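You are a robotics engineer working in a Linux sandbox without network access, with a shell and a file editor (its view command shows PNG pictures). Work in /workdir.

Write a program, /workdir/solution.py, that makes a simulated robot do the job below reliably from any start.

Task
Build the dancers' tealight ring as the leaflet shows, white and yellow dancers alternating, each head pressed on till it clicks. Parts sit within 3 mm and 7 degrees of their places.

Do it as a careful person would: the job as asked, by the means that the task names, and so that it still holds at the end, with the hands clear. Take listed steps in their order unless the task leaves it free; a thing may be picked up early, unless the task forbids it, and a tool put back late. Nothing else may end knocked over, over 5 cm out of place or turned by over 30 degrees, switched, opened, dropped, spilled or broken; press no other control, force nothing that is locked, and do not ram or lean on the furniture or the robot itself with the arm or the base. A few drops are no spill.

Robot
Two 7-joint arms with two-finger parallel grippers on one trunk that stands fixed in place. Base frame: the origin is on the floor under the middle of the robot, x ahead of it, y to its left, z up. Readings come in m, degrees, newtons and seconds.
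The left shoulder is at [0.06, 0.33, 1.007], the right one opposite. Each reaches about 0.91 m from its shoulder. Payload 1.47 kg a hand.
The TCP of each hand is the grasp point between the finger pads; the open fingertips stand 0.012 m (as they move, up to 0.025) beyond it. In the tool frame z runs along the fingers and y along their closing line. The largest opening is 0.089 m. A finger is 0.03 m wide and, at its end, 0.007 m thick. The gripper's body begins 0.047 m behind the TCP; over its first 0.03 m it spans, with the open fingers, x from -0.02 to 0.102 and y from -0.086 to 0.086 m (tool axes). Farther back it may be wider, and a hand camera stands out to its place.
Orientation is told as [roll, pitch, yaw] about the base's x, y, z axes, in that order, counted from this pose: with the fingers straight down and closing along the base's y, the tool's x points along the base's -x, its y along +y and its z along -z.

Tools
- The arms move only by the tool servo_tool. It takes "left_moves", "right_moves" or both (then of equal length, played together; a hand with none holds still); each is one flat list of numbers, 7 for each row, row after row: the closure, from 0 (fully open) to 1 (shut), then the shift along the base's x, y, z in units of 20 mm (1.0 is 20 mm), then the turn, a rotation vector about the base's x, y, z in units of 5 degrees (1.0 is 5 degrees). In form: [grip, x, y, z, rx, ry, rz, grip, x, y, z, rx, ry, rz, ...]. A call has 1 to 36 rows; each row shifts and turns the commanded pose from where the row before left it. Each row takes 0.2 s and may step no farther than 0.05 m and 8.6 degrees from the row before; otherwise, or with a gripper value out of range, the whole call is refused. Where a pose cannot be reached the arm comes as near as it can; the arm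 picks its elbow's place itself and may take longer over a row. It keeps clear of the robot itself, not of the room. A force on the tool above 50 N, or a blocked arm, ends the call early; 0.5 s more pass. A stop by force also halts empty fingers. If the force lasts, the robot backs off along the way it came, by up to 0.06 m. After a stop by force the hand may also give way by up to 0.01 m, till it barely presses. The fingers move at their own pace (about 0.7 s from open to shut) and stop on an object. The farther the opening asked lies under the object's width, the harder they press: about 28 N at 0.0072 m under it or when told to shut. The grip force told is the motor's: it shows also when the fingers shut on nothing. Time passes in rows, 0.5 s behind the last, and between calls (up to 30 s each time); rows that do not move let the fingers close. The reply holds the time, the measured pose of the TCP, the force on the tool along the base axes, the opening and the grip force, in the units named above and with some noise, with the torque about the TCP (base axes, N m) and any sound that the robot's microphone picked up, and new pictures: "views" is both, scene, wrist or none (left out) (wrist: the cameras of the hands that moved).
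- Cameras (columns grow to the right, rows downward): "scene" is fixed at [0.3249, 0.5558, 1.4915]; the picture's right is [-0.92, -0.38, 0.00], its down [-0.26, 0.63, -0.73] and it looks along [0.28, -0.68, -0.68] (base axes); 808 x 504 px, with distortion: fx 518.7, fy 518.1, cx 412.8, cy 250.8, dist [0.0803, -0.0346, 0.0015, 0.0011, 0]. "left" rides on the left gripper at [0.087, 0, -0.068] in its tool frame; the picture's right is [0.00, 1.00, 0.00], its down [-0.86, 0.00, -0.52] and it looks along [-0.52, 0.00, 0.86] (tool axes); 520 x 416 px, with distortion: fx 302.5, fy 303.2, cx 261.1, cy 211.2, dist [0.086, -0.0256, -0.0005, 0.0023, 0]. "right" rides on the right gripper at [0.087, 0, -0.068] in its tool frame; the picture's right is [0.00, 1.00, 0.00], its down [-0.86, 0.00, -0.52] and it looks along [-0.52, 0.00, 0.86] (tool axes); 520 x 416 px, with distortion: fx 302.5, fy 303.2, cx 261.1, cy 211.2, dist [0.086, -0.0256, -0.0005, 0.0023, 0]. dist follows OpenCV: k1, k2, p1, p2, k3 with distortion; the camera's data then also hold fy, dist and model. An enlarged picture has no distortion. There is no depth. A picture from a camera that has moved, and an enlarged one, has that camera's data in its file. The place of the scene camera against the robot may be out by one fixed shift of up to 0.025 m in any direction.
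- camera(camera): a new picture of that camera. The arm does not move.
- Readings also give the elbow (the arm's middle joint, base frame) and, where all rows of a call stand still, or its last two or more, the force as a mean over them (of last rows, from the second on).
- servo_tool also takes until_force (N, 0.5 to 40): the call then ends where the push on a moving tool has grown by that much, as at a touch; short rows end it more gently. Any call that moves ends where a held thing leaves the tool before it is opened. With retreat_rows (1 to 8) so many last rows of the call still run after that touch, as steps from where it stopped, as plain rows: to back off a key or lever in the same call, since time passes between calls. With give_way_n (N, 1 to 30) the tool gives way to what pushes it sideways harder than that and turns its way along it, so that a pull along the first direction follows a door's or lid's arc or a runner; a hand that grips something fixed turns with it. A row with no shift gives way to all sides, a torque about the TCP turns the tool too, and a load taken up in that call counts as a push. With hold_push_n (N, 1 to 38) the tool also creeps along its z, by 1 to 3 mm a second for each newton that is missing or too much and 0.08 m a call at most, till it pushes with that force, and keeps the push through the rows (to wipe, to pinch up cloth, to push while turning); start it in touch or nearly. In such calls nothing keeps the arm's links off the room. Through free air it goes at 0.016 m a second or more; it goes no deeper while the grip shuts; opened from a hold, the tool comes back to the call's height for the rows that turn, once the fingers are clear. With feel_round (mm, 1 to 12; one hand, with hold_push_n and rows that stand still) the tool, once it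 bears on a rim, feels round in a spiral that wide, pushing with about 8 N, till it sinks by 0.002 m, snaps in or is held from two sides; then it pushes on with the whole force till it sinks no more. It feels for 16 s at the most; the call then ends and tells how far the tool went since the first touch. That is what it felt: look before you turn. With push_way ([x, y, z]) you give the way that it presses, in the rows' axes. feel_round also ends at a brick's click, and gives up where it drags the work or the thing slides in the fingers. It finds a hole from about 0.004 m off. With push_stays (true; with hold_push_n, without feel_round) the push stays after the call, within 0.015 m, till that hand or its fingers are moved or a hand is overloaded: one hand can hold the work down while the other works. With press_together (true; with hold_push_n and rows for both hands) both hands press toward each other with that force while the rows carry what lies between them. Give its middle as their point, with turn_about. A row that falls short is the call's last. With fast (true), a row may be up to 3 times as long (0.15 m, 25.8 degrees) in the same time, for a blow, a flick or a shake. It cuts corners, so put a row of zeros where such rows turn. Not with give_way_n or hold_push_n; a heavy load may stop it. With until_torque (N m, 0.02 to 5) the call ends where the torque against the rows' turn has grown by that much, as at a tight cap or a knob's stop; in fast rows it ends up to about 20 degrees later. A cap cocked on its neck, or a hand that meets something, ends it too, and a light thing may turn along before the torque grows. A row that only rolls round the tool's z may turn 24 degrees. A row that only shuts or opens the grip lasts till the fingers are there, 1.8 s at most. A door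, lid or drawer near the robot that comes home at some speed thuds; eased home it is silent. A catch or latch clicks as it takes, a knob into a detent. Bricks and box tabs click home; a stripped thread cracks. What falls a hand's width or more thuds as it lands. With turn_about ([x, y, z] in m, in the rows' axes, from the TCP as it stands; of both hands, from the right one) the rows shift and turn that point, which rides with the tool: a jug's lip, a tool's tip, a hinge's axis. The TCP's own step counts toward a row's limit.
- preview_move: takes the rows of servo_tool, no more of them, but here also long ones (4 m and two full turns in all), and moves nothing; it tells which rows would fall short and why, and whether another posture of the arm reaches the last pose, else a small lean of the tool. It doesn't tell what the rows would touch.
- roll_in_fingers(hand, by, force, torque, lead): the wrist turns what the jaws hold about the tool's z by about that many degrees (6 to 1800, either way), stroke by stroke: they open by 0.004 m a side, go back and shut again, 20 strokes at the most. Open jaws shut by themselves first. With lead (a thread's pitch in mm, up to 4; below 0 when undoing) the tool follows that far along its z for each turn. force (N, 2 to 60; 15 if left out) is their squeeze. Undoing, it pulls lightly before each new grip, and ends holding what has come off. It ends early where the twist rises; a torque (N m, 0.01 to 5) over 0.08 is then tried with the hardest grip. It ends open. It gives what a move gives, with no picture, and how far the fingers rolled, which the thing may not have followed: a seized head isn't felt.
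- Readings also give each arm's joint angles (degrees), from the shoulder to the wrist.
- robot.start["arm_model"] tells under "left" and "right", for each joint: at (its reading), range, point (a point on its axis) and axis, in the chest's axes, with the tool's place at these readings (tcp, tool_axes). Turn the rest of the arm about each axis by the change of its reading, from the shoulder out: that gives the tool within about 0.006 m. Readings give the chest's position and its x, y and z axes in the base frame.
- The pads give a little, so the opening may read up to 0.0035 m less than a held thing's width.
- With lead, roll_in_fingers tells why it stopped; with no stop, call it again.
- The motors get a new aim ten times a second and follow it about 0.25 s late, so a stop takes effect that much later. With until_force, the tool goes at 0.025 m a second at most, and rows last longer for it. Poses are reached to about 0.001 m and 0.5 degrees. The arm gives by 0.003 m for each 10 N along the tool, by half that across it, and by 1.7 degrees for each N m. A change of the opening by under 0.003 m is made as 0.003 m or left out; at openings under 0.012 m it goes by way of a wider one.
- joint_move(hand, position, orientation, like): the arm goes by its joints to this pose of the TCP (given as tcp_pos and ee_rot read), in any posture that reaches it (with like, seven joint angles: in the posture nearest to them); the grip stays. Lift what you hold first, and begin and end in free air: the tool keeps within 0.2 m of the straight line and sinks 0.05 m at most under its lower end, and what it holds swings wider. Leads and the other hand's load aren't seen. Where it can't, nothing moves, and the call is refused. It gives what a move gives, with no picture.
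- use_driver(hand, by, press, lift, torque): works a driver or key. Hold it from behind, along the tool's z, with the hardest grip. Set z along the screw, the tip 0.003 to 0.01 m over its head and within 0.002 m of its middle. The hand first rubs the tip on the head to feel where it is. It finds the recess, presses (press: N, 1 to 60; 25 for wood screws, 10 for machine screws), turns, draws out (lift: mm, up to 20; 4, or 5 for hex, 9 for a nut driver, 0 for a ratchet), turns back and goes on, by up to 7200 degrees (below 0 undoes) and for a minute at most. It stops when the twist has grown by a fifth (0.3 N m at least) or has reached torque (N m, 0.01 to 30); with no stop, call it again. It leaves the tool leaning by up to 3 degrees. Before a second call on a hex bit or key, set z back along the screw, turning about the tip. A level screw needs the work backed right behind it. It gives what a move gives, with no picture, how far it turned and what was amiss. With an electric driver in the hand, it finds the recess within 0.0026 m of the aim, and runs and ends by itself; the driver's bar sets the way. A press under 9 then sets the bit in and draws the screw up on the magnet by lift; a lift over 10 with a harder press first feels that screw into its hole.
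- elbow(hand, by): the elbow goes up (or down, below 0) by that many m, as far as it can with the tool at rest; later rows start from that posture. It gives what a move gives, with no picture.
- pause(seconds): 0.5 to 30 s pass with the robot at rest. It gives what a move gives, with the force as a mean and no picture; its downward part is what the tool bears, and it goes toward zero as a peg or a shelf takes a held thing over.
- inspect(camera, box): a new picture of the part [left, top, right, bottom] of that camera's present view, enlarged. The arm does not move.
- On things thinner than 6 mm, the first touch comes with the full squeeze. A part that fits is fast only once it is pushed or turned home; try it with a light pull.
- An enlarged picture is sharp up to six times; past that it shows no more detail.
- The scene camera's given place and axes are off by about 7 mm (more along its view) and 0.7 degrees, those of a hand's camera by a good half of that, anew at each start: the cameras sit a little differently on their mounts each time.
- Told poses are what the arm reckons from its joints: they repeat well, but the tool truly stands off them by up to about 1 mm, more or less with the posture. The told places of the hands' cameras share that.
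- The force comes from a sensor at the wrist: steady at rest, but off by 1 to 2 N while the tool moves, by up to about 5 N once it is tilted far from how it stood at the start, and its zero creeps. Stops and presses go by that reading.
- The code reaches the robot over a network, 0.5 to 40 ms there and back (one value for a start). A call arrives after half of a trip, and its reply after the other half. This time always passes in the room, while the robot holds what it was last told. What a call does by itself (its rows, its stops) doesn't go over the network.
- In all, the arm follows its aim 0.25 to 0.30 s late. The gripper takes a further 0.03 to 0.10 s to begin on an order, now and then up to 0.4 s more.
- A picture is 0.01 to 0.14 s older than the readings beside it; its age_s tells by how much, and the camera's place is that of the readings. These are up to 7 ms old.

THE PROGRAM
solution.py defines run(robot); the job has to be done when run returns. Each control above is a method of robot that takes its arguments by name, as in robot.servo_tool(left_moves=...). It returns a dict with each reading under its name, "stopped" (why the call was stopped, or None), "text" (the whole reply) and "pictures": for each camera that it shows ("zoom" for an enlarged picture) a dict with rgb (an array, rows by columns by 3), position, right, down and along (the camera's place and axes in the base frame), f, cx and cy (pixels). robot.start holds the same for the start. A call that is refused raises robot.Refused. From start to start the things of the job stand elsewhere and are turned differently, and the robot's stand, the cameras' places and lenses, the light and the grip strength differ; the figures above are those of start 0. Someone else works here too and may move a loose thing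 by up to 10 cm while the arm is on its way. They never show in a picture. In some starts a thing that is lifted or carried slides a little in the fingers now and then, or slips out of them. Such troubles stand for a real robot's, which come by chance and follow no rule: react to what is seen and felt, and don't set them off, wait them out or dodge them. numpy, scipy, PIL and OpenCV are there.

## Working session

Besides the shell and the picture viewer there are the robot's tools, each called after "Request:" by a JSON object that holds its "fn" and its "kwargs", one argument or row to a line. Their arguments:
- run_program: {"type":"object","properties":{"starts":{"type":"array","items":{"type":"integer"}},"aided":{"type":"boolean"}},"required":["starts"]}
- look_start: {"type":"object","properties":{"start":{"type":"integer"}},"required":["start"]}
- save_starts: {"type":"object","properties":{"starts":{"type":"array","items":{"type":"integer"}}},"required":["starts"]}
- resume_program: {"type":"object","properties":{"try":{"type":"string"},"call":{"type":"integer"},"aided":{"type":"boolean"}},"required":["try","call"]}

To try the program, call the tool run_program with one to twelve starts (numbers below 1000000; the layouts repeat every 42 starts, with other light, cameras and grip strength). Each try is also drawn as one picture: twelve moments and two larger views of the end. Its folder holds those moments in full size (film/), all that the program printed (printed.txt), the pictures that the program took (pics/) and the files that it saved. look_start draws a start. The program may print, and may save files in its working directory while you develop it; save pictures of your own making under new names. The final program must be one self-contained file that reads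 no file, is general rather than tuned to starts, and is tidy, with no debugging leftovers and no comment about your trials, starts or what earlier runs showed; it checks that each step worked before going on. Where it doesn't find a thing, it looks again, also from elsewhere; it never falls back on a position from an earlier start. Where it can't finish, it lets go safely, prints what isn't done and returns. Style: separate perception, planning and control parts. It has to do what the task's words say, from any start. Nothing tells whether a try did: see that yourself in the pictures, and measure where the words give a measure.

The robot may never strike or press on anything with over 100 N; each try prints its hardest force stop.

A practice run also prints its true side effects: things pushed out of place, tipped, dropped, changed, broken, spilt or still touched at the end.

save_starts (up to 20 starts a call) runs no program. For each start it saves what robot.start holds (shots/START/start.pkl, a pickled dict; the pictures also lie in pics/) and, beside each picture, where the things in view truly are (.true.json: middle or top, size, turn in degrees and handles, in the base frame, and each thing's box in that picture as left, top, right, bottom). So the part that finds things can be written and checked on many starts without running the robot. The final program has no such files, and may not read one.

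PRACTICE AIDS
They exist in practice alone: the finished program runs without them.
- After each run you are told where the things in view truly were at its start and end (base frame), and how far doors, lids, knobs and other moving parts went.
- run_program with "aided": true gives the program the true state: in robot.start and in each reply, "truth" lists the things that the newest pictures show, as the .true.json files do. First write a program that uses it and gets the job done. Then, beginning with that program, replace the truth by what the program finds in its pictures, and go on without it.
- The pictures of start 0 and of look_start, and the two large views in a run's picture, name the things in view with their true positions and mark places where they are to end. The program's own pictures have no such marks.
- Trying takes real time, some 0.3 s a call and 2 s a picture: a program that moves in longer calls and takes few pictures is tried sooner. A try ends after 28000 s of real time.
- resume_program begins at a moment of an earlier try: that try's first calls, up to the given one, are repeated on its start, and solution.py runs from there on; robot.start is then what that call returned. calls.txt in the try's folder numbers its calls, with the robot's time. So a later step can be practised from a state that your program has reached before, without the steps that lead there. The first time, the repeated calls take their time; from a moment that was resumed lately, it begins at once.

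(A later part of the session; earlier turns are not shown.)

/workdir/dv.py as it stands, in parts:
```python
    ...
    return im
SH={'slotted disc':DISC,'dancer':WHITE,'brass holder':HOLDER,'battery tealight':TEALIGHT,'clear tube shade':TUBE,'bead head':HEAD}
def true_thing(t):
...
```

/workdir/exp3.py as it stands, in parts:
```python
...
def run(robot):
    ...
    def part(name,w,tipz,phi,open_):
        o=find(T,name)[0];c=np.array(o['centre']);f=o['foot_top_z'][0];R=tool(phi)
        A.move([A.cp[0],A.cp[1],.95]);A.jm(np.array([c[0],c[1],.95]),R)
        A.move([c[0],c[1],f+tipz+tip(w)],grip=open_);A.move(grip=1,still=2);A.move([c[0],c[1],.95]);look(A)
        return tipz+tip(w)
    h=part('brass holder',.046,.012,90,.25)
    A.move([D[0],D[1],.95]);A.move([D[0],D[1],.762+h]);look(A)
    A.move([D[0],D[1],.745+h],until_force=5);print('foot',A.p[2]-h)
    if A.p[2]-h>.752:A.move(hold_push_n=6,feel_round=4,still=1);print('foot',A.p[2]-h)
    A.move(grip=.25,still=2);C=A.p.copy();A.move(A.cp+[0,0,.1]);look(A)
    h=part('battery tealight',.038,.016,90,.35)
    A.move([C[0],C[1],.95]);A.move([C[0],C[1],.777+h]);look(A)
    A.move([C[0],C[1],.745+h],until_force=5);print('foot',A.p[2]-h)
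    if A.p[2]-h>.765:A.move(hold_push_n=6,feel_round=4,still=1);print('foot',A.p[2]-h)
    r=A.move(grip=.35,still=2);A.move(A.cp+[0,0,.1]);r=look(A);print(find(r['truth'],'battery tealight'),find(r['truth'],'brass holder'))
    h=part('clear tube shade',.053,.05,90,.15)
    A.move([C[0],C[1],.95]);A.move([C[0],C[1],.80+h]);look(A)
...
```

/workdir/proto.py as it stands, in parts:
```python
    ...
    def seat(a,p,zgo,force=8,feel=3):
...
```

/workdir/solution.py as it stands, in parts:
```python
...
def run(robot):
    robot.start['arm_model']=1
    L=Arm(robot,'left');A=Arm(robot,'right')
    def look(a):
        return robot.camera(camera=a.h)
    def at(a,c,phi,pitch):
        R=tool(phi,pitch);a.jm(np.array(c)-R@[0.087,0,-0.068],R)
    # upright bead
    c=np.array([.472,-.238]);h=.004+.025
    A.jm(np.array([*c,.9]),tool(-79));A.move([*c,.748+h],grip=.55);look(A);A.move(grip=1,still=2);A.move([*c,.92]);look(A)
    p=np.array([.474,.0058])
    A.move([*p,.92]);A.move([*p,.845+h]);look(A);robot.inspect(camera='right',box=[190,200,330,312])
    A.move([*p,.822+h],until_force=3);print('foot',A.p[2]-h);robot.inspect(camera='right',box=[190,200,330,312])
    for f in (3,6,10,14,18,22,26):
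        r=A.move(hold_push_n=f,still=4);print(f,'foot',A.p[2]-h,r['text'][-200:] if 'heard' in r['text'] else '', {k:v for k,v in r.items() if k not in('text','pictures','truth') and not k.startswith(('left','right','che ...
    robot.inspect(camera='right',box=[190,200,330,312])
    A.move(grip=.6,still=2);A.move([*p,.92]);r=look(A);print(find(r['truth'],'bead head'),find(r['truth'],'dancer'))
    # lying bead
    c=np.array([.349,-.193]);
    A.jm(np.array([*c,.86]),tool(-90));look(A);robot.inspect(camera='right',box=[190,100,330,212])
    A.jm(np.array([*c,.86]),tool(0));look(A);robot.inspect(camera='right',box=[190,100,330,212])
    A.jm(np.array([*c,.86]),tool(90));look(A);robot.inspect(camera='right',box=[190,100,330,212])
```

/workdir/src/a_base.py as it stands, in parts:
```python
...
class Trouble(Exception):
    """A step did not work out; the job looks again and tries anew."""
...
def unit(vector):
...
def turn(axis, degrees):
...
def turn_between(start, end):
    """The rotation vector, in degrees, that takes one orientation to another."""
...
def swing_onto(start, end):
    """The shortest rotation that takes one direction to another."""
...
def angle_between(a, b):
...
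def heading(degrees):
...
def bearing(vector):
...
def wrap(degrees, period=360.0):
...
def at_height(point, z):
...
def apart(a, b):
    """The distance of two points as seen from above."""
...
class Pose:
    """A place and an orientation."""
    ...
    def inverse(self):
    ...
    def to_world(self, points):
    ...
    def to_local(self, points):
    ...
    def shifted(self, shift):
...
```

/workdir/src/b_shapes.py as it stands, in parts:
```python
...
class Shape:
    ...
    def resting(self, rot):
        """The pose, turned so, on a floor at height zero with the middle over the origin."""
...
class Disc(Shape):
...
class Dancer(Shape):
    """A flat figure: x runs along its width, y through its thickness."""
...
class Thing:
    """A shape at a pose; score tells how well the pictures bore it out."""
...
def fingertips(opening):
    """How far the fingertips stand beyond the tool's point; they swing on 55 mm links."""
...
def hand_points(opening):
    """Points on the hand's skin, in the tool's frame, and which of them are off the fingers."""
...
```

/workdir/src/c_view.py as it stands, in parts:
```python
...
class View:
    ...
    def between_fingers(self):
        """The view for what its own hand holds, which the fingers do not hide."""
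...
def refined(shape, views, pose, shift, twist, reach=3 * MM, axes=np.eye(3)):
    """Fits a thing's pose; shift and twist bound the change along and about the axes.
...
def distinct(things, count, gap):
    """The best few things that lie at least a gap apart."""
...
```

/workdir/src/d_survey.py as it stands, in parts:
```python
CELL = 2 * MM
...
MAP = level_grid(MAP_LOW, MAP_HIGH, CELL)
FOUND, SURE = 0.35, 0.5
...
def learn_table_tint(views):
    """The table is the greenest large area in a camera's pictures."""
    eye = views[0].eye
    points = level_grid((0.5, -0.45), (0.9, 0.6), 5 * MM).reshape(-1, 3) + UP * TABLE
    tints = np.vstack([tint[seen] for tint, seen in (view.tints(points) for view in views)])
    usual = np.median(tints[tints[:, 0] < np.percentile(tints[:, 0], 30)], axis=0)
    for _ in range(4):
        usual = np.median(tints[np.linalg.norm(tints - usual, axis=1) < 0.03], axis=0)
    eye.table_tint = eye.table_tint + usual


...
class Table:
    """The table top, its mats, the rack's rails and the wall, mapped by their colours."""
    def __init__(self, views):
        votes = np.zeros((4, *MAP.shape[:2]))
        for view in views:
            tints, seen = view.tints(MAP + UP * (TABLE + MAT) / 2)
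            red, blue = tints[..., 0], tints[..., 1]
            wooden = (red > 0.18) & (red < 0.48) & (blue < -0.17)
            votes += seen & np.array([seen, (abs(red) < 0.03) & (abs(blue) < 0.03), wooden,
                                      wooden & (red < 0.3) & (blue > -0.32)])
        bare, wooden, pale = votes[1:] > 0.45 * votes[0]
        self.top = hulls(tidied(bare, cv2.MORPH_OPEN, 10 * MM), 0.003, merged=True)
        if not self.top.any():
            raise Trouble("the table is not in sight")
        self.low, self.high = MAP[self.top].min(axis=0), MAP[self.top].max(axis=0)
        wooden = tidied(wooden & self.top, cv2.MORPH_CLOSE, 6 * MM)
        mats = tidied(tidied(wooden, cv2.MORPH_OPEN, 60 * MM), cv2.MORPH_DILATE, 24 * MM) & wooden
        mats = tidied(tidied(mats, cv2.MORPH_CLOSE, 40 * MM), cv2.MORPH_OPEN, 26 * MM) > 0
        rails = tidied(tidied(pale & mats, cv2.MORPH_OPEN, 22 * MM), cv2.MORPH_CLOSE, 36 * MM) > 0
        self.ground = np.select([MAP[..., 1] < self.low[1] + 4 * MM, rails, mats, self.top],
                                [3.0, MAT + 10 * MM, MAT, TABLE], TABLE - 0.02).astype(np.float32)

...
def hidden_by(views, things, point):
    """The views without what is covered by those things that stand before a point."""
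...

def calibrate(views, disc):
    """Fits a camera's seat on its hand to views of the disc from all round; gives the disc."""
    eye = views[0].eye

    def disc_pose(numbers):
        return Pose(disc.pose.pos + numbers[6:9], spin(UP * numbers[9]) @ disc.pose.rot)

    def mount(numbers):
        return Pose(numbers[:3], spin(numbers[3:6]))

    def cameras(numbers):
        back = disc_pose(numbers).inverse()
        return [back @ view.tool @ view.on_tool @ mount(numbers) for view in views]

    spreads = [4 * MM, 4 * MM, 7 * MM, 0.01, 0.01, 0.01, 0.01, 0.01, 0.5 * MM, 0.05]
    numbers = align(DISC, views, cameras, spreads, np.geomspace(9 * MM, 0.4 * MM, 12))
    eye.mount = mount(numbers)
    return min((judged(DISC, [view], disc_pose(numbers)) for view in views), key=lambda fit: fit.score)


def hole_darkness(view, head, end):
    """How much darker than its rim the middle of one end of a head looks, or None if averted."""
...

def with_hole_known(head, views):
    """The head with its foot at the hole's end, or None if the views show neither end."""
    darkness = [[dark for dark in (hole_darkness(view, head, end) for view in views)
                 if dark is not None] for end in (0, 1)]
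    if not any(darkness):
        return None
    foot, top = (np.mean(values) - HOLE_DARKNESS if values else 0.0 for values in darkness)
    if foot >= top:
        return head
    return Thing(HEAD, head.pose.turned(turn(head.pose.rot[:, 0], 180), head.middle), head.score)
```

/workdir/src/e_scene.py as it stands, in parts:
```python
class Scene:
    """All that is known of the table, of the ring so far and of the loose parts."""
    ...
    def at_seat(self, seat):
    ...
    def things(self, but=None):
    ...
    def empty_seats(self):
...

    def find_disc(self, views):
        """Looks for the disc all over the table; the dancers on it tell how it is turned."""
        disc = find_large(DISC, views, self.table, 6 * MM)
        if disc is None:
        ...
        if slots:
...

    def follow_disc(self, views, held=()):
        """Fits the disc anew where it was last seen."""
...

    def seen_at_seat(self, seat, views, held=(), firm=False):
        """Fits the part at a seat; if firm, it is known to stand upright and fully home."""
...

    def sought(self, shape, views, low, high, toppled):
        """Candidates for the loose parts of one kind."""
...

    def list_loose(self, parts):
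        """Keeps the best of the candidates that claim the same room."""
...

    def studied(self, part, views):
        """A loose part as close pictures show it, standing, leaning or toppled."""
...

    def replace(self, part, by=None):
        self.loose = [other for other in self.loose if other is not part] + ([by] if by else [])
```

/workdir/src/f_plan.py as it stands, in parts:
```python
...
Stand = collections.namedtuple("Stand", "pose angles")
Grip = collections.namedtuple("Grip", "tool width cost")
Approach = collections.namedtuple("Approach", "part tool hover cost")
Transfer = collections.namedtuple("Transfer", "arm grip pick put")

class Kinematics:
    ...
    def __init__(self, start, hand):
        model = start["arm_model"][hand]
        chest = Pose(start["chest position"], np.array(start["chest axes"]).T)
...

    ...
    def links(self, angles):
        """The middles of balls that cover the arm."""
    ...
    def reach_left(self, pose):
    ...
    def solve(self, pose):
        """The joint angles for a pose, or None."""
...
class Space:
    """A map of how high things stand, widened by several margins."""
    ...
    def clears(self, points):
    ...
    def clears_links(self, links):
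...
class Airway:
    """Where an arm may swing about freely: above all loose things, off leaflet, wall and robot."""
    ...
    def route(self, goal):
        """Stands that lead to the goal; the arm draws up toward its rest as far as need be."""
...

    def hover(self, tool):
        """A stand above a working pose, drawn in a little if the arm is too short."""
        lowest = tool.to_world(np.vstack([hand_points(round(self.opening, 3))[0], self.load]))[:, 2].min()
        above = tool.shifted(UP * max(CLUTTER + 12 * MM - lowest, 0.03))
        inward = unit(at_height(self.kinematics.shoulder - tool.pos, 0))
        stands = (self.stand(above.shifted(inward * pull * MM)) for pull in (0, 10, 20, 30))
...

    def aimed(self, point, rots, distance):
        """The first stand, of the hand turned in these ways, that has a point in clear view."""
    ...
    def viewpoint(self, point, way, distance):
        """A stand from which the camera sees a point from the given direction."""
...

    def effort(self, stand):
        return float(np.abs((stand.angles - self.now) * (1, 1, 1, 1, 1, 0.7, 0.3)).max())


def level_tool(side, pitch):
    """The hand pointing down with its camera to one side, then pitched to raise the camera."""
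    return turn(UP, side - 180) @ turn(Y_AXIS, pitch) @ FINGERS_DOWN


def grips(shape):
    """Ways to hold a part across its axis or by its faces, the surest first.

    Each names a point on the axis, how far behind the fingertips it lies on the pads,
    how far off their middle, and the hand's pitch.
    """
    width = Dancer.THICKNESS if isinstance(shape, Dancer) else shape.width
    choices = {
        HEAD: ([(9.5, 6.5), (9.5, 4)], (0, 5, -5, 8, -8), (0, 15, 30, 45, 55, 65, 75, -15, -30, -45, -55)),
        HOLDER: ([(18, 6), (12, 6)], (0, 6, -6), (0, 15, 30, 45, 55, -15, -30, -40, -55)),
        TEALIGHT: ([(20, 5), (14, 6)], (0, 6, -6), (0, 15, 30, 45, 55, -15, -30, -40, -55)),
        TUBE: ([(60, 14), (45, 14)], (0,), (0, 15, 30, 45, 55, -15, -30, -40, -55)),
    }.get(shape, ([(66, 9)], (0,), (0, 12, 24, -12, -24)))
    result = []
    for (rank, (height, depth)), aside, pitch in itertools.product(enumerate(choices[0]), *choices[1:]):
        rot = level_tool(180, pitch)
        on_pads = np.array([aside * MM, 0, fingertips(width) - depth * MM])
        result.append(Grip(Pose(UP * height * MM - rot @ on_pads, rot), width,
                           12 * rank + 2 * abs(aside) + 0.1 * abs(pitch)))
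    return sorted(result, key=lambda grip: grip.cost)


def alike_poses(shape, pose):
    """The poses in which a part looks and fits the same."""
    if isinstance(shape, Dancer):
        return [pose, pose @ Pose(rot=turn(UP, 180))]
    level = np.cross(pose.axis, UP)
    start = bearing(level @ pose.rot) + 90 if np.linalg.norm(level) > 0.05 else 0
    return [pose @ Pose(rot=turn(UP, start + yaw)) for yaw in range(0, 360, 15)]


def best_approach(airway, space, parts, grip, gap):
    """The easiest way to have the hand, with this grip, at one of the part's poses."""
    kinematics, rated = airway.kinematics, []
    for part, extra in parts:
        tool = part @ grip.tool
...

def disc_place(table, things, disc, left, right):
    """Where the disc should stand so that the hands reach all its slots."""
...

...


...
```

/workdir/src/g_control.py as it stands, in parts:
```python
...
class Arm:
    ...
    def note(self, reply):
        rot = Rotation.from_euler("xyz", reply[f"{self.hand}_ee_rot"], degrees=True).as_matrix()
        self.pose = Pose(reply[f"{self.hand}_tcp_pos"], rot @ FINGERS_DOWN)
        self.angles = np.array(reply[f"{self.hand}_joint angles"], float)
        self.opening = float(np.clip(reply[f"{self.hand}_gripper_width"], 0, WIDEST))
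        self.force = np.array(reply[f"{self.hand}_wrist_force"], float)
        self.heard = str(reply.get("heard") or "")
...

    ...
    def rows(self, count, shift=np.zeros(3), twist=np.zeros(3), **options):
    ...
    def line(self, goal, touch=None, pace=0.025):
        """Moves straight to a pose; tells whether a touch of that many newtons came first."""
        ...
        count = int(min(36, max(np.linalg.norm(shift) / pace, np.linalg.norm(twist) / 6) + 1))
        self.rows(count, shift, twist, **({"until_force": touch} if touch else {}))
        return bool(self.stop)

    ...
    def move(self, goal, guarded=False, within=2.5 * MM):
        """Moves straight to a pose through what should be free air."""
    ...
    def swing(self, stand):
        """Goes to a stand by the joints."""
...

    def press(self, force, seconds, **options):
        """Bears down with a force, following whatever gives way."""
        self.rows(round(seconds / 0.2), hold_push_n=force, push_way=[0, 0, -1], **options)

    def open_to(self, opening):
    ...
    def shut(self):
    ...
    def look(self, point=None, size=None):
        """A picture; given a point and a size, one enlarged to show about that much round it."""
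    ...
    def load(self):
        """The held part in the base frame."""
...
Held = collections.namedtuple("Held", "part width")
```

```bash
cd /workdir; python - <<'E'
s=open('src/f_plan.py').read()
head=s[:s.index('def level_tool(side, pitch):')]
head=head.replace('''Transfer = collections.namedtuple("Transfer", "arm grip pick put")''','''Transfer = collections.namedtuple("Transfer", "arm grip opening pick put cost")''')
open('src/f_plan.py','w').write(head+'''def level_tool(side, pitch):
    """The hand pointing down with its camera to one side, then pitched to raise the camera."""
    return turn(UP, side - 180) @ turn(Y_AXIS, pitch) @ FINGERS_DOWN


def grips(shape):
    """Ways to hold a part across its axis or by its faces, the surest first.

    Each names a point on the axis, how far behind the fingertips it lies on the pads,
    how far off their middle, and the hand's pitch. The disc is held between rim and recess.
    """
    if shape is DISC:
        width = 61 * MM
        return [Grip(Pose((0, 49 * MM, 10.5 * MM + fingertips(width)), FINGERS_DOWN), width, 0)]
    width = Dancer.THICKNESS if isinstance(shape, Dancer) else shape.width
    pitches = (0, 15, 30, 45, 55, -15, -30, -45, -55)
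    spots, asides, pitches = {
        HEAD: ([(9.5, 6.5), (9.5, 4), (7, 4), (12, 4)], (0, 5, -5, 8, -8), pitches + (60, 65)),
        HOLDER: ([(18, 6), (12, 6)], (0, 6, -6), pitches),
        TEALIGHT: ([(20, 5), (14, 6)], (0, 6, -6), pitches),
        TUBE: ([(60, 14), (45, 14)], (0,), pitches),
    }.get(shape, ([(66, 9)], (0,), (0, 12, 24, -12, -24)))
    result = []
    for (rank, (height, depth)), aside, pitch in itertools.product(enumerate(spots), asides, pitches):
        rot = level_tool(180, pitch)
        on_pads = np.array([aside * MM, 0, fingertips(width) - depth * MM])
        result.append(Grip(Pose(UP * height * MM - rot @ on_pads, rot), width,
                           10 * rank + 2 * abs(aside) + 0.1 * abs(pitch)))
    return sorted(result, key=lambda grip: grip.cost)


def alike_poses(shape, pose):
    """The poses in which a part looks and fits the same."""
    if isinstance(shape, Dancer):
        return [pose, pose @ Pose(rot=turn(UP, 180))]
    level = np.cross(pose.axis, UP)
    start = bearing(level @ pose.rot) + 90 if np.linalg.norm(level) > 0.05 else 0
    return [pose @ Pose(rot=turn(UP, start + yaw)) for yaw in range(0, 360, 15)]


def best_approach(airway, space, parts, grip, gap):
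    """The easiest way to have the hand, with this grip, at one of the part's rated poses."""
    kinematics, rated = airway.kinematics, []
    for part, extra in parts:
        tool = part @ grip.tool
        tilt, reach = angle_between(tool.axis, -UP), kinematics.reach_left(tool)
        if tilt > 68 or reach < kinematics.SPARE_REACH or abs(tool.rot[2, 1]) > 0.35:
            continue
        room = space.room(tool, grip.width + 2 * gap)
        if room >= 0 and space.room(tool, grip.width) >= 0:
            roll = abs(wrap(bearing(tool.pos - kinematics.shoulder) - bearing(tool.rot[:, 0])))
            cost = (extra + 0.6 * tilt + 15 * (Space.AMPLE - room) + max(0, 0.03 - reach) / MM
                    + 0.03 * roll + 0.5 * max(0, roll - 140) + 40 * abs(tool.rot[2, 1]))
            rated.append((cost, len(rated), part, tool))
    for cost, _, part, tool in sorted(rated)[:12]:
        angles = kinematics.solve(tool)
        if angles is None or not space.clears_links(kinematics.links(angles)):
            continue
        hover = airway.hover(tool)
        if hover and np.abs(hover.angles - angles).max() < 45:
            return Approach(part, tool, hover, cost)
    return None


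def elbow_room(shape):
    """How far from the disc's middle a loose part must lie for the hand to get at it."""
    return DISC.width / 2 + shape.width / 2 + 16 * MM


class Planner:
    """Chooses arms, viewpoints, grips and places for the scene as it is known."""

    RELEASE = 5 * MM

    def __init__(self, scene, arms):
        self.scene, self.arms = scene, arms
        self.sky = Space(scene.table, [scene.leaflet] if scene.leaflet else [], CLUTTER)

    def space(self, but=None):
        return Space(self.scene.table, self.scene.things(but))

    def airway(self, arm, opening=WIDEST, load=None):
        other = next(other for other in self.arms if other is not arm)
        return Airway(arm, self.sky, other.kinematics.links(other.home.angles), opening, load)

    def present_airway(self, arm):
        return self.airway(arm, arm.opening, arm.held and arm.held.part)

    def arms_for(self, point):
        return sorted(self.arms, key=lambda arm: apart(arm.kinematics.shoulder, point))

    def all_round(self, arm, point):
        """Stands that show a point with the hand turned every way, from near and far."""
        airway, stands = self.present_airway(arm), []
        for k, roll in enumerate((-150, -90, -30, 30, 90, 150)):
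            side = bearing(point - arm.kinematics.shoulder) + roll
            pitches = ((0, 15, 30, 45, 60), (45, 30, 60, 15, 0))[k % 2]
            rots = [level_tool(side, pitch) for pitch in pitches]
            distances = ((0.22, 0.28, 0.34), (0.34, 0.28, 0.22), (0.22, 0.28, 0.34))[k % 3]
            choices = (airway.aimed(point, rots, distance) for distance in distances)
            stands.append(next((stand for stand in choices if stand), None))
        return [stand for stand in stands if stand]

    def lookouts(self, arm, thing, sides, distance, slant=38):
        """The stands, by side, from which nothing hides a thing."""
        airway, space, stands = self.present_airway(arm), self.space(but=thing), {}
        for side in sides:
            way = np.sin(np.radians(slant)) * heading(side) + np.cos(np.radians(slant)) * UP
            if space.clears(thing.middle + way * np.arange(0.02, distance, 4 * MM)[:, None]):
                stands[side] = airway.viewpoint(thing.middle, way, distance)
        return {side: stand for side, stand in stands.items() if stand}

    def two_lookouts(self, thing, avoid=()):
        """An arm and two stands that show a thing from sides about square to each other."""
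        sides = np.arange(0, 360, 30)
        if isinstance(thing.shape, Dancer):
            sides = bearing(thing.pose.rot[:, 0]) + np.arange(45, 360, 90)
        best = None
        for distance, slant in ((0.23, 38), (0.30, 38), (0.30, 20)):
            for arm in self.arms_for(thing.middle):
                airway = self.present_airway(arm)
                stands = self.lookouts(arm, thing, sides, distance, slant)
                for a, b in itertools.permutations(stands, 2):
                    skew = abs(abs(wrap(a - b)) - 90)
                    effort = airway.effort(stands[a]) + airway.effort(stands[b], after=stands[a])
                    cost = 10 * skew + effort + 300 * (38 - slant) / 18
                    if best is None or cost < best[0]:
                        best = cost, arm, [stands[a], stands[b]]
                if best and best[0] < 300:
                    return best[1:]
        if best is None:
            raise Trouble(f"the {thing.shape.name} cannot be seen from near")
        return best[1:]

    def onto_seat(self, seat):
        """Rated poses at a seat; the tealight is let go a little before it is home."""
        poses = alike_poses(seat.shape, self.scene.at_seat(seat).pose)
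        lifts = (6, 9, 12) if seat.shape is TEALIGHT else (0,)
        targets = [(pose.shifted(UP * lift * MM), 4 * lift) for pose in poses for lift in lifts]
        return lambda grip: targets

    def onto_table(self, shape, rots, spots):
        """Rated poses on free spots, raised as far as the fingers need to clear the table."""
        def targets(grip):
            result = []
            for rot in rots:
                pose = shape.resting(rot)
                lowest = (pose @ grip.tool).to_world(hand_points(round(grip.width, 3))[0])[:, 2].min()
                lift = max(0, 1.5 * MM - lowest)
                if lift < 8 * MM:
                    result += [(pose.shifted(spot + UP * lift), 5 * lift / MM + 3 * rank)
                               for rank, spot in enumerate(spots)]
            return result
        return targets

    def placing(self, arm, shape, grip, targets, space):
        airway = self.airway(arm, grip.width + 2 * self.RELEASE, Thing(shape, grip.tool.inverse()))
        return best_approach(airway, space, targets(grip), grip, self.RELEASE)

    def transfer(self, part, targets):
        """The easiest way for either arm to carry a part to one of the targets, or None."""
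        space, best = self.space(but=part), None
        starts = [(pose, 0) for pose in alike_poses(part.shape, part.pose)]
        for gap in (8 * MM if part.shape is DISC else 10 * MM, 5 * MM):
            for grip, arm in itertools.product(grips(part.shape), self.arms_for(part.middle)):
                bound = best.cost - grip.cost if best else np.inf
                if bound <= 0:
                    break
                opening = grip.width + 2 * gap
                airway = self.airway(arm, opening, Thing(part.shape, grip.tool.inverse()))
                pick = best_approach(airway, space, starts, grip, gap)
                put = pick and pick.cost < bound and self.placing(arm, part.shape, grip, targets, space)
                if put and pick.cost + put.cost < bound:
                    best = Transfer(arm, grip, opening, pick, put, grip.cost + pick.cost + put.cost)
            if best:
                return best
        return None

    def pressing(self, seat):
        """An arm and its approach for bearing on a head with the shut fingertips."""
        head, space, choices = self.scene.at_seat(seat), self.space(), []
        for arm, pitch in itertools.product(self.arms, (0, 12, 24)):
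            rot = level_tool(180, pitch)
            grip = Grip(Pose(UP * (HEAD.height + 3 * MM + pitch / 4 * MM) - rot[:, 2] * fingertips(0), rot), 0, 0)
            poses = [(pose, 0.1 * np.linalg.norm(turn_between(arm.pose.rot, pose.rot @ rot))
                      + 50 * apart(arm.pose.pos, pose.pos)) for pose in alike_poses(HEAD, head.pose)]
            approach = best_approach(self.airway(arm, 0.03), space, poses, grip, 0)
            if approach:
                choices.append((approach.cost, len(choices), arm, approach))
        if not choices:
            raise Trouble("no hand reaches a head to press it on")
        return min(choices)[2:]

    def free_spots(self, part, kept_clear):
        """Level places within easy reach where a part can stand on its own, the best first."""
        table, radius = self.scene.table, part.shape.width / 2
        size = 2 * int((radius + 14 * MM) / CELL) + 1
        level = cv2.morphologyEx(table.ground, cv2.MORPH_GRADIENT, np.ones((size, size), np.uint8)) < MM
        inland = cv2.distanceTransform(table.top.astype(np.uint8), cv2.DIST_L2, 5) * CELL
        empty = (self.space(but=part).heights[0] < MAT + 2 * MM).astype(np.uint8)
        gap = cv2.distanceTransform(empty, cv2.DIST_L2, 5) * CELL - radius
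        reach = np.min([np.linalg.norm((MAP - arm.kinematics.shoulder)[..., :2], axis=-1)
                        for arm in self.arms], axis=0)
        good = level & (table.ground < MAT + MM) & (inland > 0.06) & (gap > 0.02)
        for point in kept_clear:
            good &= np.linalg.norm((MAP - point)[..., :2], axis=-1) > elbow_room(part.shape) + 0.03
        cost = (0.2 * np.linalg.norm((MAP - part.middle)[..., :2], axis=-1) + 3 * np.maximum(0, 0.07 - gap)
                + 2 * np.maximum(0, abs(reach - 0.5) - 0.08) + np.maximum(0, 0.12 - inland))
        spots = [Thing(part.shape, Pose(point + UP * z), -price) for point, z, price
                 in zip(*(field[good][::7] for field in (MAP, table.ground, cost)))]
        return [spot.pose.pos for spot in distinct(spots, 3, 0.05)]

    def disc_place(self):
        """Where the disc should stand so that the hands reach all its slots."""
        table, disc = self.scene.table, self.scene.disc

        def strain(points):
            left, right = (np.linalg.norm((points - arm.shoulder)[..., :2], axis=-1) + Disc.SLOT_RADIUS
                           - arm.span - arm.wrist_aside for arm in (arm.kinematics for arm in self.arms))
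            return 10 * np.maximum(0, left + 0.045) + 2 * np.maximum(0, right + 0.025)

        if strain(disc.middle) < 0.1:
            return disc.pose.pos
        bare = (table.top & (table.ground < TABLE + MM)).astype(np.uint8)
        points = MAP[cv2.distanceTransform(bare, cv2.DIST_L2, 5) * CELL > DISC.width / 2 + 10 * MM][::7]
        points = np.vstack([points + UP * TABLE, disc.pose.pos])
        moved = np.linalg.norm(points - disc.pose.pos, axis=1)
        cost = strain(points) + 0.3 * moved + 0.05 * (moved > MM)
        for part in self.scene.loose:
            gap = np.linalg.norm((points - part.middle)[:, :2], axis=1) - elbow_room(part.shape)
            cost += (gap < 0) * (10 if isinstance(part.shape, Dancer) else 0.04)
        return points[cost.argmin()]
''')
def sub(f,a,b):
    s=open(f).read();assert s.count(a)==1,(f,a,s.count(a));open(f,'w').write(s.replace(a,b))
sub('src/f_plan.py','''    def effort(self, stand):
        return float(np.abs((stand.angles - self.now) * (1, 1, 1, 1, 1, 0.7, 0.3)).max())''','''    def effort(self, stand, after=None):
        change = stand.angles - (after.angles if after else self.now)
        return float(np.abs(change * (1, 1, 1, 1, 1, 0.7, 0.3)).max())''')
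E
cat > src/h_job.py <<'E'


# ======================================================================================
# The job: the leaflet's steps, each checked before the next.
# ======================================================================================

class Job:
    SETBACKS = 14
    SHOTS = {"left": [(0.44, 0.33), (0.70, 0.33)],
             "right": [(0.44, -0.30), (0.70, -0.30), (0.70, 0.0), (0.44, 0.0)]}

    def __init__(self, robot):
        self.arms = [Arm(robot, hand) for hand in ("left", "right")]
        self.scene = self.planner = None
        self.surveys = 0
        self.unpressed = []

    # Getting about

    def rise(self, arm):
        """Draws a hand straight up out of the things on the table."""
        airway = self.planner.present_airway(arm)
        lift = airway.lift(arm.pose) - 6 * MM
        if lift > 0:
            hover = airway.hover(arm.pose)
            arm.move(hover.pose if hover else arm.pose.shifted(UP * lift), within=6 * MM)

    def fly(self, arm, stand):
        self.rise(arm)
        if np.abs(stand.angles - arm.angles).max() > 0.7:
            for stop in self.planner.present_airway(arm).route(stand):
                arm.swing(stop)

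    def travel(self, arm, stand):
        """Takes one arm to a stand, with the other out of its way."""
        for other in self.arms:
            if other is not arm:
                self.fly(other, other.home)
        self.fly(arm, stand)

    # Looking

    def survey(self):
        """Pictures of the whole table from high above; each time from slightly elsewhere."""
        offset = heading(137.5 * self.surveys) * 0.04 * min(self.surveys, 1) + UP * 1.2
        self.surveys += 1
        rot, views = level_tool(0, 31), []
        for arm in self.arms:
            for x, y in self.SHOTS[arm.hand]:
                tool = Pose(offset + (x, y, 0) - rot @ CAMERA.pos, rot)
                angles = arm.kinematics.solve(tool)
                if angles is not None:
                    arm.swing(Stand(tool, angles))
                    views.append(arm.look())
            arm.swing(arm.home)
        return views

    def get_to_know(self):
        """Maps the table, finds the disc and sets both cameras right on it."""
        for arm in self.arms:
            arm.swing(arm.home)
        views = self.survey()
        for arm in self.arms:
            learn_table_tint([view for view in views if view.eye is arm.eye])
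        self.scene = Scene(views)
        self.scene.find_disc(views)
        self.planner = Planner(self.scene, self.arms)
        for arm in self.arms:
            self.calibrate(arm)
        self.scene.table = Table(views)
        self.take_stock(views)

    def calibrate(self, arm):
        views = []
        for stand in self.planner.all_round(arm, self.scene.disc.middle):
            self.travel(arm, stand)
            views.append(arm.look())
        disc = calibrate(views, self.scene.disc) if len(views) > 2 else None
        if disc is None or disc.score < FOUND:
            raise Trouble(f"the {arm.hand} camera's pictures of the disc do not agree")
        self.scene.disc = disc

    def take_stock(self, views, toppled=False):
        """Lists the loose parts; the dancers are best seen aslant, in their rack."""
        scene, table = self.scene, self.scene.table
        parts = [part for shape in (HOLDER, TEALIGHT, TUBE, HEAD)
                 for part in scene.sought(shape, views, table.low, table.high, toppled)]
        if any(seat in SLOTS for seat in scene.empty_seats()):
            rack = Thing(WHITE, Pose(table.rack))
            arm, sides = self.planner.arms_for(table.rack)[0], (140, 220, 180, 100, 260)
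            scene.loose, aslant = [], []
            for stand in list(self.planner.lookouts(arm, rack, sides, 0.32, 35).values())[:2]:
                self.travel(arm, stand)
                aslant.append(arm.look())
            parts += [part for shape in (WHITE, YELLOW)
                      for part in scene.sought(shape, aslant, table.rack - 0.15, table.rack + 0.15, False)]
        scene.list_loose(parts)

    def examine(self, part):
        """Looks at a loose part from two sides; gives it as it really lies, or None."""
        arm, stands = self.planner.two_lookouts(part)
        views = []
        for stand in stands:
            self.travel(arm, stand)
            views.append(arm.look(part.middle, part.shape.height + 0.045))
        seen = self.scene.studied(part, views)
        if seen.score < SURE:
            seen = None
        elif seen.shape is HEAD:
            seen = with_hole_known(seen, views)
        self.scene.replace(part, seen)
        return seen

    def choose(self, shape):
        """The likeliest loose part of a kind, examined."""
        while True:
            parts = [part for part in self.scene.loose if part.shape is shape]
            if not parts:
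                raise Trouble(f"no loose {shape.name} is in sight")
            part = self.examine(max(parts, key=lambda part: part.score))
            if part:
                return part

    def check_grip(self, arm, view):
        """Finds how the held part lies in the fingers."""
        part = in_hand(arm.load(), view)
        arm.held = arm.held._replace(part=Thing(part.shape, arm.pose.inverse() @ part.pose, part.score))

    # Handling

    def pick(self, part, transfer):
        arm, grip, approach = transfer.arm, transfer.grip, transfer.pick
        shape, pose = part.shape, approach.part
        self.rise(arm)
        arm.open_to(transfer.opening)
        self.travel(arm, approach.hover)
        back = pose.axis if part.lean < 25 else UP
        for clearance in (0.03, None):
            view = arm.look(pose.to_world(shape.middle), shape.height + shape.width + 0.02)
            pose = self.scene.confirmed(part, pose, view)
            if clearance:
                arm.move((pose @ grip.tool).shifted(back * (clearance + depth_in_hand(shape, grip, back @ pose.rot))))
        tool = pose @ grip.tool
        arm.move(tool.shifted(back * depth_in_hand(shape, grip, back @ pose.rot)), within=MM)
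        arm.move(tool, guarded=True, within=MM)
        arm.shut()
        if abs(arm.opening + MM - grip.width) > 3 * MM:
            arm.open_to(transfer.opening)
            raise Trouble(f"the fingers did not close on the {shape.name}")
        arm.held = Held(Thing(shape, squared(arm.pose.inverse() @ pose, shape)), arm.opening)
        self.scene.replace(part)
        if shape is not DISC:
            arm.line(arm.pose.shifted(UP * 0.015), pace=4 * MM)
            self.rise(arm)
            self.check_grip(arm, arm.look(arm.load().middle, shape.height + shape.width))

    def let_go(self, arm):
        arm.open_to(arm.opening + 2 * Planner.RELEASE + MM)
        arm.move(arm.pose.shifted(UP * 0.02), within=6 * MM)

    def set_down(self, arm, approach):
        """Stands the held part on the table."""
        self.travel(arm, approach.hover)
        shape = arm.held.part.shape
        self.check_grip(arm, arm.look(arm.load().middle, shape.height + shape.width))
        tool = approach.part @ arm.held.part.pose.inverse()
        arm.move(tool.shifted(UP * 6 * MM))
        arm.line(tool, touch=3)
        part = Thing(shape, approach.part, 1.0)
        self.let_go(arm)
        self.scene.loose.append(part)
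        return part

    def put_aside(self, part, kept_clear):
        """Moves a part to a free spot within easy reach, upright or at least on its side."""
        spots, shape = self.planner.free_spots(part, kept_clear), part.shape
        upright = [turn(UP, yaw) for yaw in range(0, 360, 30)]
        lying = [rot @ turn(Y_AXIS, angle) for rot in upright for angle in (90, -90)]
        for rots in (upright, lying):
            transfer = self.planner.transfer(part, self.planner.onto_table(shape, rots, spots))
            if transfer:
                self.pick(part, transfer)
                return self.set_down(transfer.arm, transfer.put)
        raise Trouble(f"no hand can take the {shape.name}")

    def make_room(self):
        """Clears the space round the disc and brings the disc within reach of the hands."""
        scene = self.scene
        start, place = scene.disc.pose.pos, self.planner.disc_place()
        way = np.linspace(start, place, 5)
        for part in list(scene.loose):
            if part.shape not in (WHITE, YELLOW) and \
                    min(apart(part.middle, point) for point in way) < elbow_room(part.shape):
                part = self.examine(part)
                if part:
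                    self.put_aside(part, way)
        if apart(start, place) > MM:
            self.move_disc(place)

    def move_disc(self, place):
        disc = self.scene.disc
        choices = []
        for pose in alike_poses(DISC, disc.pose):
            choices.append((Pose(at_height(place, TABLE), pose.rot), 0))
        transfer = self.planner.shifting(place)
        arm = transfer.arm
        self.pick(disc, transfer)
        lift = UP * 12 * MM
        shift = at_height(place - disc.pose.pos, 0)
        arm.line(arm.pose.shifted(lift), pace=4 * MM)
        arm.move(arm.pose.shifted(shift))
        arm.press(3, 1.6)
        self.scene.disc = Thing(DISC, disc.pose.shifted(shift))
        arm.open_to(transfer.opening)
        self.rise(arm)
        self.scene.follow_disc([arm.look()])

    def insert(self, arm, seat, approach):
        """Takes the held part to its seat, looking at both on the way down, and lets it in."""
        scene, shape = self.scene, seat.shape
        self.travel(arm, approach.hover)
        turned = Pose(rot=scene.at_seat(seat).pose.rot.T @ approach.part.rot)
        for height in (0.016, 2.5 * MM):
            view = arm.look()
            self.check_grip(arm, view)
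            goal = scene.aim(seat, view, arm.load()) @ turned
            arm.move(goal.shifted(UP * (seat.depth + height)) @ arm.held.part.pose.inverse(),
                     within=0.7 * MM if height < 0.01 else 2.5 * MM)

        def missing():
            return arm.load().pose.pos[2] - goal.pos[2]

        arm.press(3 if shape is HEAD else 5, 1.2 + 50 * seat.depth)
        if missing() > seat.depth - 3 * MM:
            arm.press(6, 0.4, feel_round=4)
        if missing() > seat.depth - 3 * MM:
            raise Trouble(f"the {shape.name} does not go in")
        if shape is not TEALIGHT and missing() > 2.5 * MM:
            arm.press(10, 1.0)
        self.let_go(arm)
        scene.filled.append(seat)
        self.rise(arm)
        self.check_seat(seat, [arm.look(scene.at_seat(seat).middle, shape.height + shape.width + 0.02)])

    def check_seat(self, seat, views):
        if not self.scene.holds(seat, views):
            self.scene.filled.remove(seat)
            raise Trouble(f"the {seat.shape.name} does not sit in its place")

    def click(self, seat):
        """Presses a head on with the shut fingertips, ever harder till it clicks."""
        arm, approach = self.planner.pressing(seat)
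        self.travel(arm, approach.hover)
        arm.shut()
        arm.move(approach.tool.shifted(UP * 2 * MM), within=0.7 * MM)
        spot = arm.pose.pos
        for force in (4, 11, 17, 23, 29, 35):
            drift = at_height(spot - arm.pose.pos, 0)
            arm.press(force, 1.0, shift=drift * (np.linalg.norm(drift) > 0.7 * MM))
            if "snap" in arm.heard:
                break
        self.rise(arm)
        self.unpressed.remove(seat)

    def fill(self, seat):
        """One of the leaflet's steps."""
        part = self.choose(seat.shape)
        transfer = self.planner.transfer(part, self.planner.onto_seat(seat))
        if transfer is None:
            self.put_aside(part, [self.scene.disc.middle])
            return
        self.pick(part, transfer)
        self.insert(transfer.arm, seat, transfer.put)
        if seat in PEGS:
            self.unpressed.append(seat)

    def step(self):
        """Does the next thing that is needed; tells whether there was any."""
        if self.planner is None:
            self.get_to_know()
            self.make_room()
        elif self.unpressed:
            self.click(self.unpressed[0])
        elif self.scene.empty_seats():
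            self.fill(self.scene.empty_seats()[0])
        else:
            return False
        return True

    def work(self):
        while self.step():
            pass
        for arm in self.arms:
            self.fly(arm, arm.home)


def run(robot):
    Job(robot).work()
E
python - <<'E'
def sub(f,a,b):
    s=open(f).read();assert s.count(a)==1,(f,a,s.count(a));open(f,'w').write(s.replace(a,b))
f='/workdir/src/f_plan.py'
sub(f,'''    def hover(self, tool):
        """A stand above a working pose, drawn in a little if the arm is too short."""
        lowest = tool.to_world(np.vstack([hand_points(round(self.opening, 3))[0], self.load]))[:, 2].min()
        above = tool.shifted(UP * max(CLUTTER + 12 * MM - lowest, 0.03))
''','''    def lift(self, tool):
        """How far the hand must rise for itself and its load to be well above all loose things."""
        points = np.vstack([hand_points(round(self.opening, 3))[0], self.load])
        return CLUTTER + 14 * MM - tool.to_world(points)[:, 2].min()

    def hover(self, tool):
        """A stand above a working pose, drawn in a little if the arm is too short."""
        above = tool.shifted(UP * max(self.lift(tool), 0.01))
''')
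sub(f,'''def alike_poses(shape, pose):''','''def depth_in_hand(shape, grip, back):
    """How far the hand must draw back, in a direction of the part's frame, to be clear of it."""
    hand = grip.tool.to_world(hand_points(round(grip.width, 3))[0])
    return (shape.cloud @ back).max() - (hand @ back).min() + 2 * MM


def alike_poses(shape, pose):''')
sub(f,'''    def pressing(self, seat):''','''    def shifting(self, place):
        """A way to carry the disc to a place without turning it."""
        disc, (grip,), gap = self.scene.disc, grips(DISC), 8.5 * MM
        space, choices = self.space(but=disc), []
        for arm, pose, flip in itertools.product(self.arms, alike_poses(DISC, disc.pose), (0, 180)):
            held = grip._replace(tool=grip.tool @ Pose(rot=turn(UP, flip)))
            airway = self.airway(arm, grip.width + 2 * gap)
            pick = best_approach(airway, space, [(pose, 0)], held, gap)
            put = pick and best_approach(airway, space, [(Pose(place, pose.rot), 0)], held, gap)
            if put:
                choices.append(Transfer(arm, held, grip.width + 2 * gap, pick, put, pick.cost + put.cost))
        if not choices:
            raise Trouble("no hand can move the disc")
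        return min(choices, key=lambda transfer: transfer.cost)

    def pressing(self, seat):''')
f='/workdir/src/h_job.py'
sub(f,'''        choices = []
        for pose in alike_poses(DISC, disc.pose):
            choices.append((Pose(at_height(place, TABLE), pose.rot), 0))
''','')
f='/workdir/src/e_scene.py'
sub(f,'''    def replace(self, part, by=None):''','''    def confirmed(self, part, pose, view):
        """The pose of a part that is about to be taken, from one more picture."""
        views = hidden_by([view], self.things(but=part), part.middle)
        twist = (0.3, 0.3, 0.7) if isinstance(part.shape, Dancer) else 0.05
        seen = refined(part.shape, views, pose, (2 * MM, 2 * MM, 0.2 * MM), twist)
        if seen.score < FOUND:
            raise Trouble(f"the {part.shape.name} is not where it was")
        return seen.pose

    def aim(self, seat, view, held):
        """Where a seat is now, going by the disc and by the part that guides into the seat."""
        self.follow_disc([view], [held])
        pose = self.at_seat(seat).pose
        if seat.base is None:
            return pose
        base = self.seen_at_seat(seat.base, [view], [held], firm=True)
        if base.score < FOUND:
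            return pose
        shift = base.pose.to_world(seat.base.pose.to_local(seat.pose.pos)) - pose.pos
        return pose.shifted(at_height(shift, 0))

    def holds(self, seat, views):
        """Whether the pictures show a seat's part in its place."""
        seen, meant = self.seen_at_seat(seat, views), self.at_seat(seat)
        return seen.score > FOUND and np.linalg.norm(seen.middle - meant.middle) < 3 * MM and seen.lean < 6

    def replace(self, part, by=None):''')
open(f,'a').write('''

def squared(pose, shape):
    """A part's pose in the tool's frame once the pads have centred it between them."""
    if shape is DISC:
        return pose
    middle = pose.to_world(shape.middle)
    if isinstance(shape, Dancer):
        rot = swing_onto(pose.rot[:, 1], Y_AXIS * np.sign(pose.rot[1, 1]))
    else:
        rot = swing_onto(pose.axis, unit(pose.axis * (1, 0, 1)))
    return pose.turned(rot, middle).shifted(-Y_AXIS * middle[1])


def in_hand(part, view):
    """Fits a held part in the picture of the hand that holds it."""
    return refined(part.shape, [view.between_fingers()], part.pose, (0.7 * MM, 0.3 * MM, 0.4 * MM),
                   (0.1, 0.7, 0.1), reach=2 * MM, axes=view.tool.rot)
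''')
f='/workdir/src/d_survey.py'
sub(f,'''        self.ground = np.select(''','''        self.rack = at_height(np.median(MAP[rails if rails.any() else mats | self.top], axis=0), MAT)
        self.ground = np.select(''')
f='/workdir/src/g_control.py'
sub(f,'''    def press(self, force, seconds, **options):
        """Bears down with a force, following whatever gives way."""
        self.rows(round(seconds / 0.2), hold_push_n=force, push_way=[0, 0, -1], **options)''','''    def press(self, force, seconds, **options):
        """Bears down with a force, following whatever gives way."""
        self.rows(int(round(seconds / 0.2)), hold_push_n=force, push_way=[0, 0, -1], **options)''')
E
cat > tail.py <<'E'


# ---------------------------------------------------------------- development only
import pickle, time, sys, traceback, os
_LOG = open("log.txt", "w")
_REC = []
_ST = {"n": 0, "truth": {}, "job": None, "clock": 0, "t0": time.time()}
_NAMES = {'slotted disc': [DISC], 'dancer': [WHITE, YELLOW], 'brass holder': [HOLDER], 'battery tealight': [TEALIGHT], 'clear tube shade': [TUBE], 'bead head': [HEAD]}
_SHAPES = {s.name: s for s in (DISC, LEAFLET, HOLDER, TEALIGHT, TUBE, HEAD, WHITE, YELLOW)}
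np.set_printoptions(precision=4, suppress=True, linewidth=200)


def LOG(*a):
    print(f"[{_ST['n']:3d} {_ST['clock']:6.1f}]", *a, file=_LOG, flush=True)


def _pk(t):
    return None if t is None else (t.shape.name, t.pose.pos, t.pose.rot, t.score)


def _up(t):
    return None if t is None else Thing(_SHAPES[t[0]], Pose(t[1], t[2]), t[3])


def _err(t):
    if t is None:
        return "None"
    c = t.pose.to_world(UP * (0.0225 if t.shape is TEALIGHT else t.shape.height / 2))
    tr = [q for q in _ST["truth"].values() if t.shape in _NAMES.get(q["name"], [])] if _ST["truth"] else []
    s = f"{t.shape.name} {np.round(c, 4)} lean {t.lean:.1f} yaw {bearing(t.pose.rot[:, 0]):.1f} sc {t.score:.2f}"
    if tr:
        q = min(tr, key=lambda q: np.linalg.norm(c - q["centre"]))
        s += f" | err {np.round((c - q['centre']) * 1e3, 1)} tilt {q['tilt']} yaw {q['yaw']}"
    return s


def _state(job):
    sc = job.scene
    d = {"eyes": [(a.eye.mount.pos, a.eye.mount.rot, a.eye.table_tint) for a in job.arms],
         "closure": [a.closure for a in job.arms],
         "held": [a.held and (_pk(a.held.part), a.held.width) for a in job.arms],
         "job": {k: v for k, v in vars(job).items() if isinstance(v, (int, bool, float, str))},
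         "unpressed": [SEATS.index(s) for s in job.unpressed]}
    if sc is not None:
        d.update(leaflet=_pk(sc.leaflet), disc=_pk(sc.disc), loose=[_pk(t) for t in sc.loose],
                 filled=[SEATS.index(s) for s in sc.filled])
    return d


def _restore(job, d, table):
    for a, (p, r, t), c, h in zip(job.arms, d["eyes"], d["closure"], d["held"]):
        a.eye.mount, a.eye.table_tint, a.closure = Pose(p, r), t, c
        a.held = h and Held(_up(h[0]), h[1])
    vars(job).update(d["job"])
    job.unpressed = [SEATS[k] for k in d["unpressed"]]
    sc = job.scene = Scene.__new__(Scene)
    sc.table = Table.__new__(Table)
    vars(sc.table).update(table)
    sc.leaflet, sc.disc, sc.loose = _up(d["leaflet"]), _up(d["disc"]), [_up(t) for t in d["loose"]]
    sc.filled = [SEATS[k] for k in d["filled"]]
    job.planner = Planner(sc, job.arms)


class _Robot:
    def __init__(self, robot):
        self._r, self.start, self.Refused = robot, dict(robot.start), robot.Refused

    def __getattr__(self, name):
        def call(**kw):
            _ST["n"] += 1
            try:
                r = getattr(self._r, name)(**kw)
            except self.Refused as e:
                LOG("REFUSED", name, e)
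                raise
            _ST["clock"] = r.get("clock", 0)
            if r.get("pictures") and r.get("truth"):
                tr = r["truth"]["things"] if isinstance(r["truth"], dict) else r["truth"]
                _ST["truth"] = dict(enumerate(tr))
            h = kw.get("hand") or kw.get("camera") or ("left" if "left_moves" in kw else "right")
            if name not in ("camera", "inspect"):
                mv = kw.get(h + "_moves")
                what = f"{len(mv)//7}r g{mv[0]:.2f} d{np.round(np.array(mv[1:4])*len(mv)/7*20,1)}" if mv else ""
                opt = {k: v for k, v in kw.items() if k in ("until_force", "hold_push_n", "feel_round", "give_way_n")}
                LOG("    .", name[:5], h[0], what, opt or "", "->", np.array(r[h + "_tcp_pos"]), "F", np.array(r[h + "_wrist_force"]),
                    "w", r[h + "_gripper_width"], (r.get("stopped") or "")[:70], r.get("heard") or "")
            return r
        return call


def _wrap(owner, name, show):
    f = getattr(owner, name) if not isinstance(owner, dict) else owner[name]

    def g(*a, **k):
        t = time.process_time()
        try:
            r = f(*a, **k)
        except Trouble as e:
            LOG(name, "TROUBLE", e)
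            raise
        LOG(name, show(r, *a), f"({time.process_time() - t:.1f}s)")
        return r
    if isinstance(owner, dict):
        owner[name] = g
    else:
        setattr(owner, name, g)


def _ap(a):
    return f"[{np.round(a.tool.pos, 3)} tilt {angle_between(a.tool.axis, -UP):.0f} cam {bearing(a.tool.rot[:, 0]):.0f} c{a.cost:.0f}]"


def _tr(r, *a):
    return r and f"{r.arm.hand} grip {np.round(r.grip.tool.pos * 1e3)} pitch {np.degrees(np.arcsin(r.grip.tool.rot[2, 0])):.0f} open {r.opening:.3f} {_ap(r.pick)} {_ap(r.put)}"


_wrap(Scene, "find_disc", lambda r, s, *a: _err(s.disc) + " ; " + _err(s.leaflet))
_wrap(Scene, "follow_disc", lambda r, s, *a: _err(s.disc))
_wrap(Scene, "list_loose", lambda r, s, *a: "".join("\n        " + _err(t).split(" |")[0] for t in s.loose))
_wrap(Scene, "studied", lambda r, *a: _err(r))
_wrap(Scene, "seen_at_seat", lambda r, *a: _err(r))
_wrap(Scene, "confirmed", lambda r, s, p, *a: _err(Thing(p.shape, r)))
_wrap(Scene, "holds", lambda r, *a: r)
_wrap(globals(), "in_hand", lambda r, p, v, *a: _err(r) + f" change {np.round((r.pose.pos - p.pose.pos) @ v.tool.rot * 1e3, 1)}")
_wrap(globals(), "calibrate", lambda r, v, *a: f"{len(v)} views {_err(r)} mount {v[0].eye.mount.pos * 1e3} {turn_between(np.eye(3), v[0].eye.mount.rot)}")
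_wrap(globals(), "with_hole_known", lambda r, h, v: f"{r and round(r.lean)} " + str([[None if d is None else round(float(d), 2) for d in (hole_darkness(w, h, e) for w in v)] for e in (0, 1)]))
_wrap(Planner, "transfer", _tr)
_wrap(Planner, "shifting", _tr)
_wrap(Planner, "disc_place", lambda r, *a: r)
_wrap(Planner, "two_lookouts", lambda r, *a: r[0].hand)
_wrap(Planner, "pressing", lambda r, *a: r[0].hand + _ap(r[1]))
_look = Arm.look


def _look2(self, *a, **k):
    v = _look(self, *a, **k)
    job = _ST["job"]
    _REC.append(dict(n=_ST["n"], hand=self.hand, tool=(v.tool.pos, v.tool.rot), opening=self.opening, tag=sys._getframe(1).f_code.co_name,
                     state=_state(job), truth=list(_ST["truth"].values())))
    LOG("    look", _REC[-1]["tag"])
    return v


Arm.look = _look2
_step = Job.step
_STATES = {}


def _step2(self):
    if self.planner is not None:
        _STATES[_ST["n"]] = _state(self)
        LOG("==== STEP filled", len(self.scene.filled), "real", round(time.time() - _ST["t0"]))
        if STOP_AT is not None and len(self.scene.filled) >= STOP_AT and not self.unpressed:
            return False
    return _step(self)


Job.step = _step2


def run(robot):
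    rb = _Robot(robot)
    old = None
    if RESUME:
        old = pickle.load(open(f"/workdir/runs/{RESUME[0]}/rec.pkl", "rb"))
        for k in ("arm_model", "pictures"):
            rb.start[k] = old["start"][k]
        _ST["n"] = RESUME[1]
    job = _ST["job"] = Job(rb)
    if old:
        _restore(job, old["states"][RESUME[1]], old["table"])
    try:
        job.work()
    except BaseException:
        LOG(traceback.format_exc())
        print(traceback.format_exc()[-700:])
    finally:
        LOG("END real", round(time.time() - _ST["t0"]))
        print("filled", job.scene and len(job.scene.filled), "calls", _ST["n"], "clock", _ST["clock"], "real", round(time.time() - _ST["t0"]))
        pickle.dump(dict(looks=_REC, states=_STATES, table=job.scene and vars(job.scene.table),
                         start={k: v for k, v in rb.start.items() if k != "pictures"} | {"pictures": {h: rb.start["pictures"][h] for h in ("left", "right")}}), open("rec.pkl", "wb"))
E
cat > dbuild.sh <<'E'
# dbuild.sh [stop_at] [try call]
cd /workdir; cat src/[a-z]_*.py tail.py > solution.py
echo "STOP_AT = ${1:-None}" >> solution.py
if [ -n "$2" ]; then echo "RESUME = ('$2', $3)" >> solution.py; else echo "RESUME = None" >> solution.py; fi
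python -m pyflakes solution.py 2>/dev/null | head; python -c "compile(open('/workdir/solution.py').read(),'s','exec')"
E
bash dbuild.sh; python -m pyflakes --version; cat runs/009_start1/printed.txt | tail -5 | cut -c1-600; head -5 runs/009_start1/calls.txt
```

```text
     ["stopped in row 1 (left hand): the force on the tool changed by as much as was asked; the commanded pose now lies on the row's line, as far along as the tool got"]
126.0 left p [0.4739 0.0056 0.8295] err [0.  0.  0.1] [0. 0. 0.] w 0.022 F [0.  0.3 0.4]
127.4 left p [0.4719 0.0051 0.9686] err [-1.2 -0.1 -1.4] [-0.1 -0.   0. ] w 0.022 F [-0.3  0.2 -0.5]
[{'name': 'dancer', 'centre': [0.405, 0.316, 0.791], 'size': [0.052, 0.008, 0.087], 'yaw': -81.0, 'tilt': 0, 'foot_top_z': [0.748, 0.835]}, {'name': 'dancer', 'centre': [0.474, 0.327, 0.791], 'size': [0.052, 0.008, 0.087], 'yaw': -81.0, 'tilt': 0, 'foot_top_z': [0.748, 0.835]}, {'name': 'dancer', 'centre': [0.543, 0.338, 0.791], 'size': [0.052, 0.008, 0.087], 'yaw': -81.0, 'tilt': 0, 'foot_top_z': [0.748, 0.835]}, {'name': 'dancer', 'centre': [0.557, 0.249, 0.791], 'size': [0.052, 0.008, 0.087], 'yaw': -81.0, 'tilt': 0, 'foot_top_z': [0.748, 0.835]}, {'name': 'dancer', 'centre': [0.474, 0.006,
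JM left None [0.0006 0.0004 0.0003] [-9.6, -15.3, -0.5, 127.3, -0.1, 67.8, 80.2]
1 5.3 s joint_move
2 8.1 s joint_move
3 13.8 s servo_tool
4 15.1 s servo_tool
5 15.2 s camera
python3.13: No module named pyflakes
```

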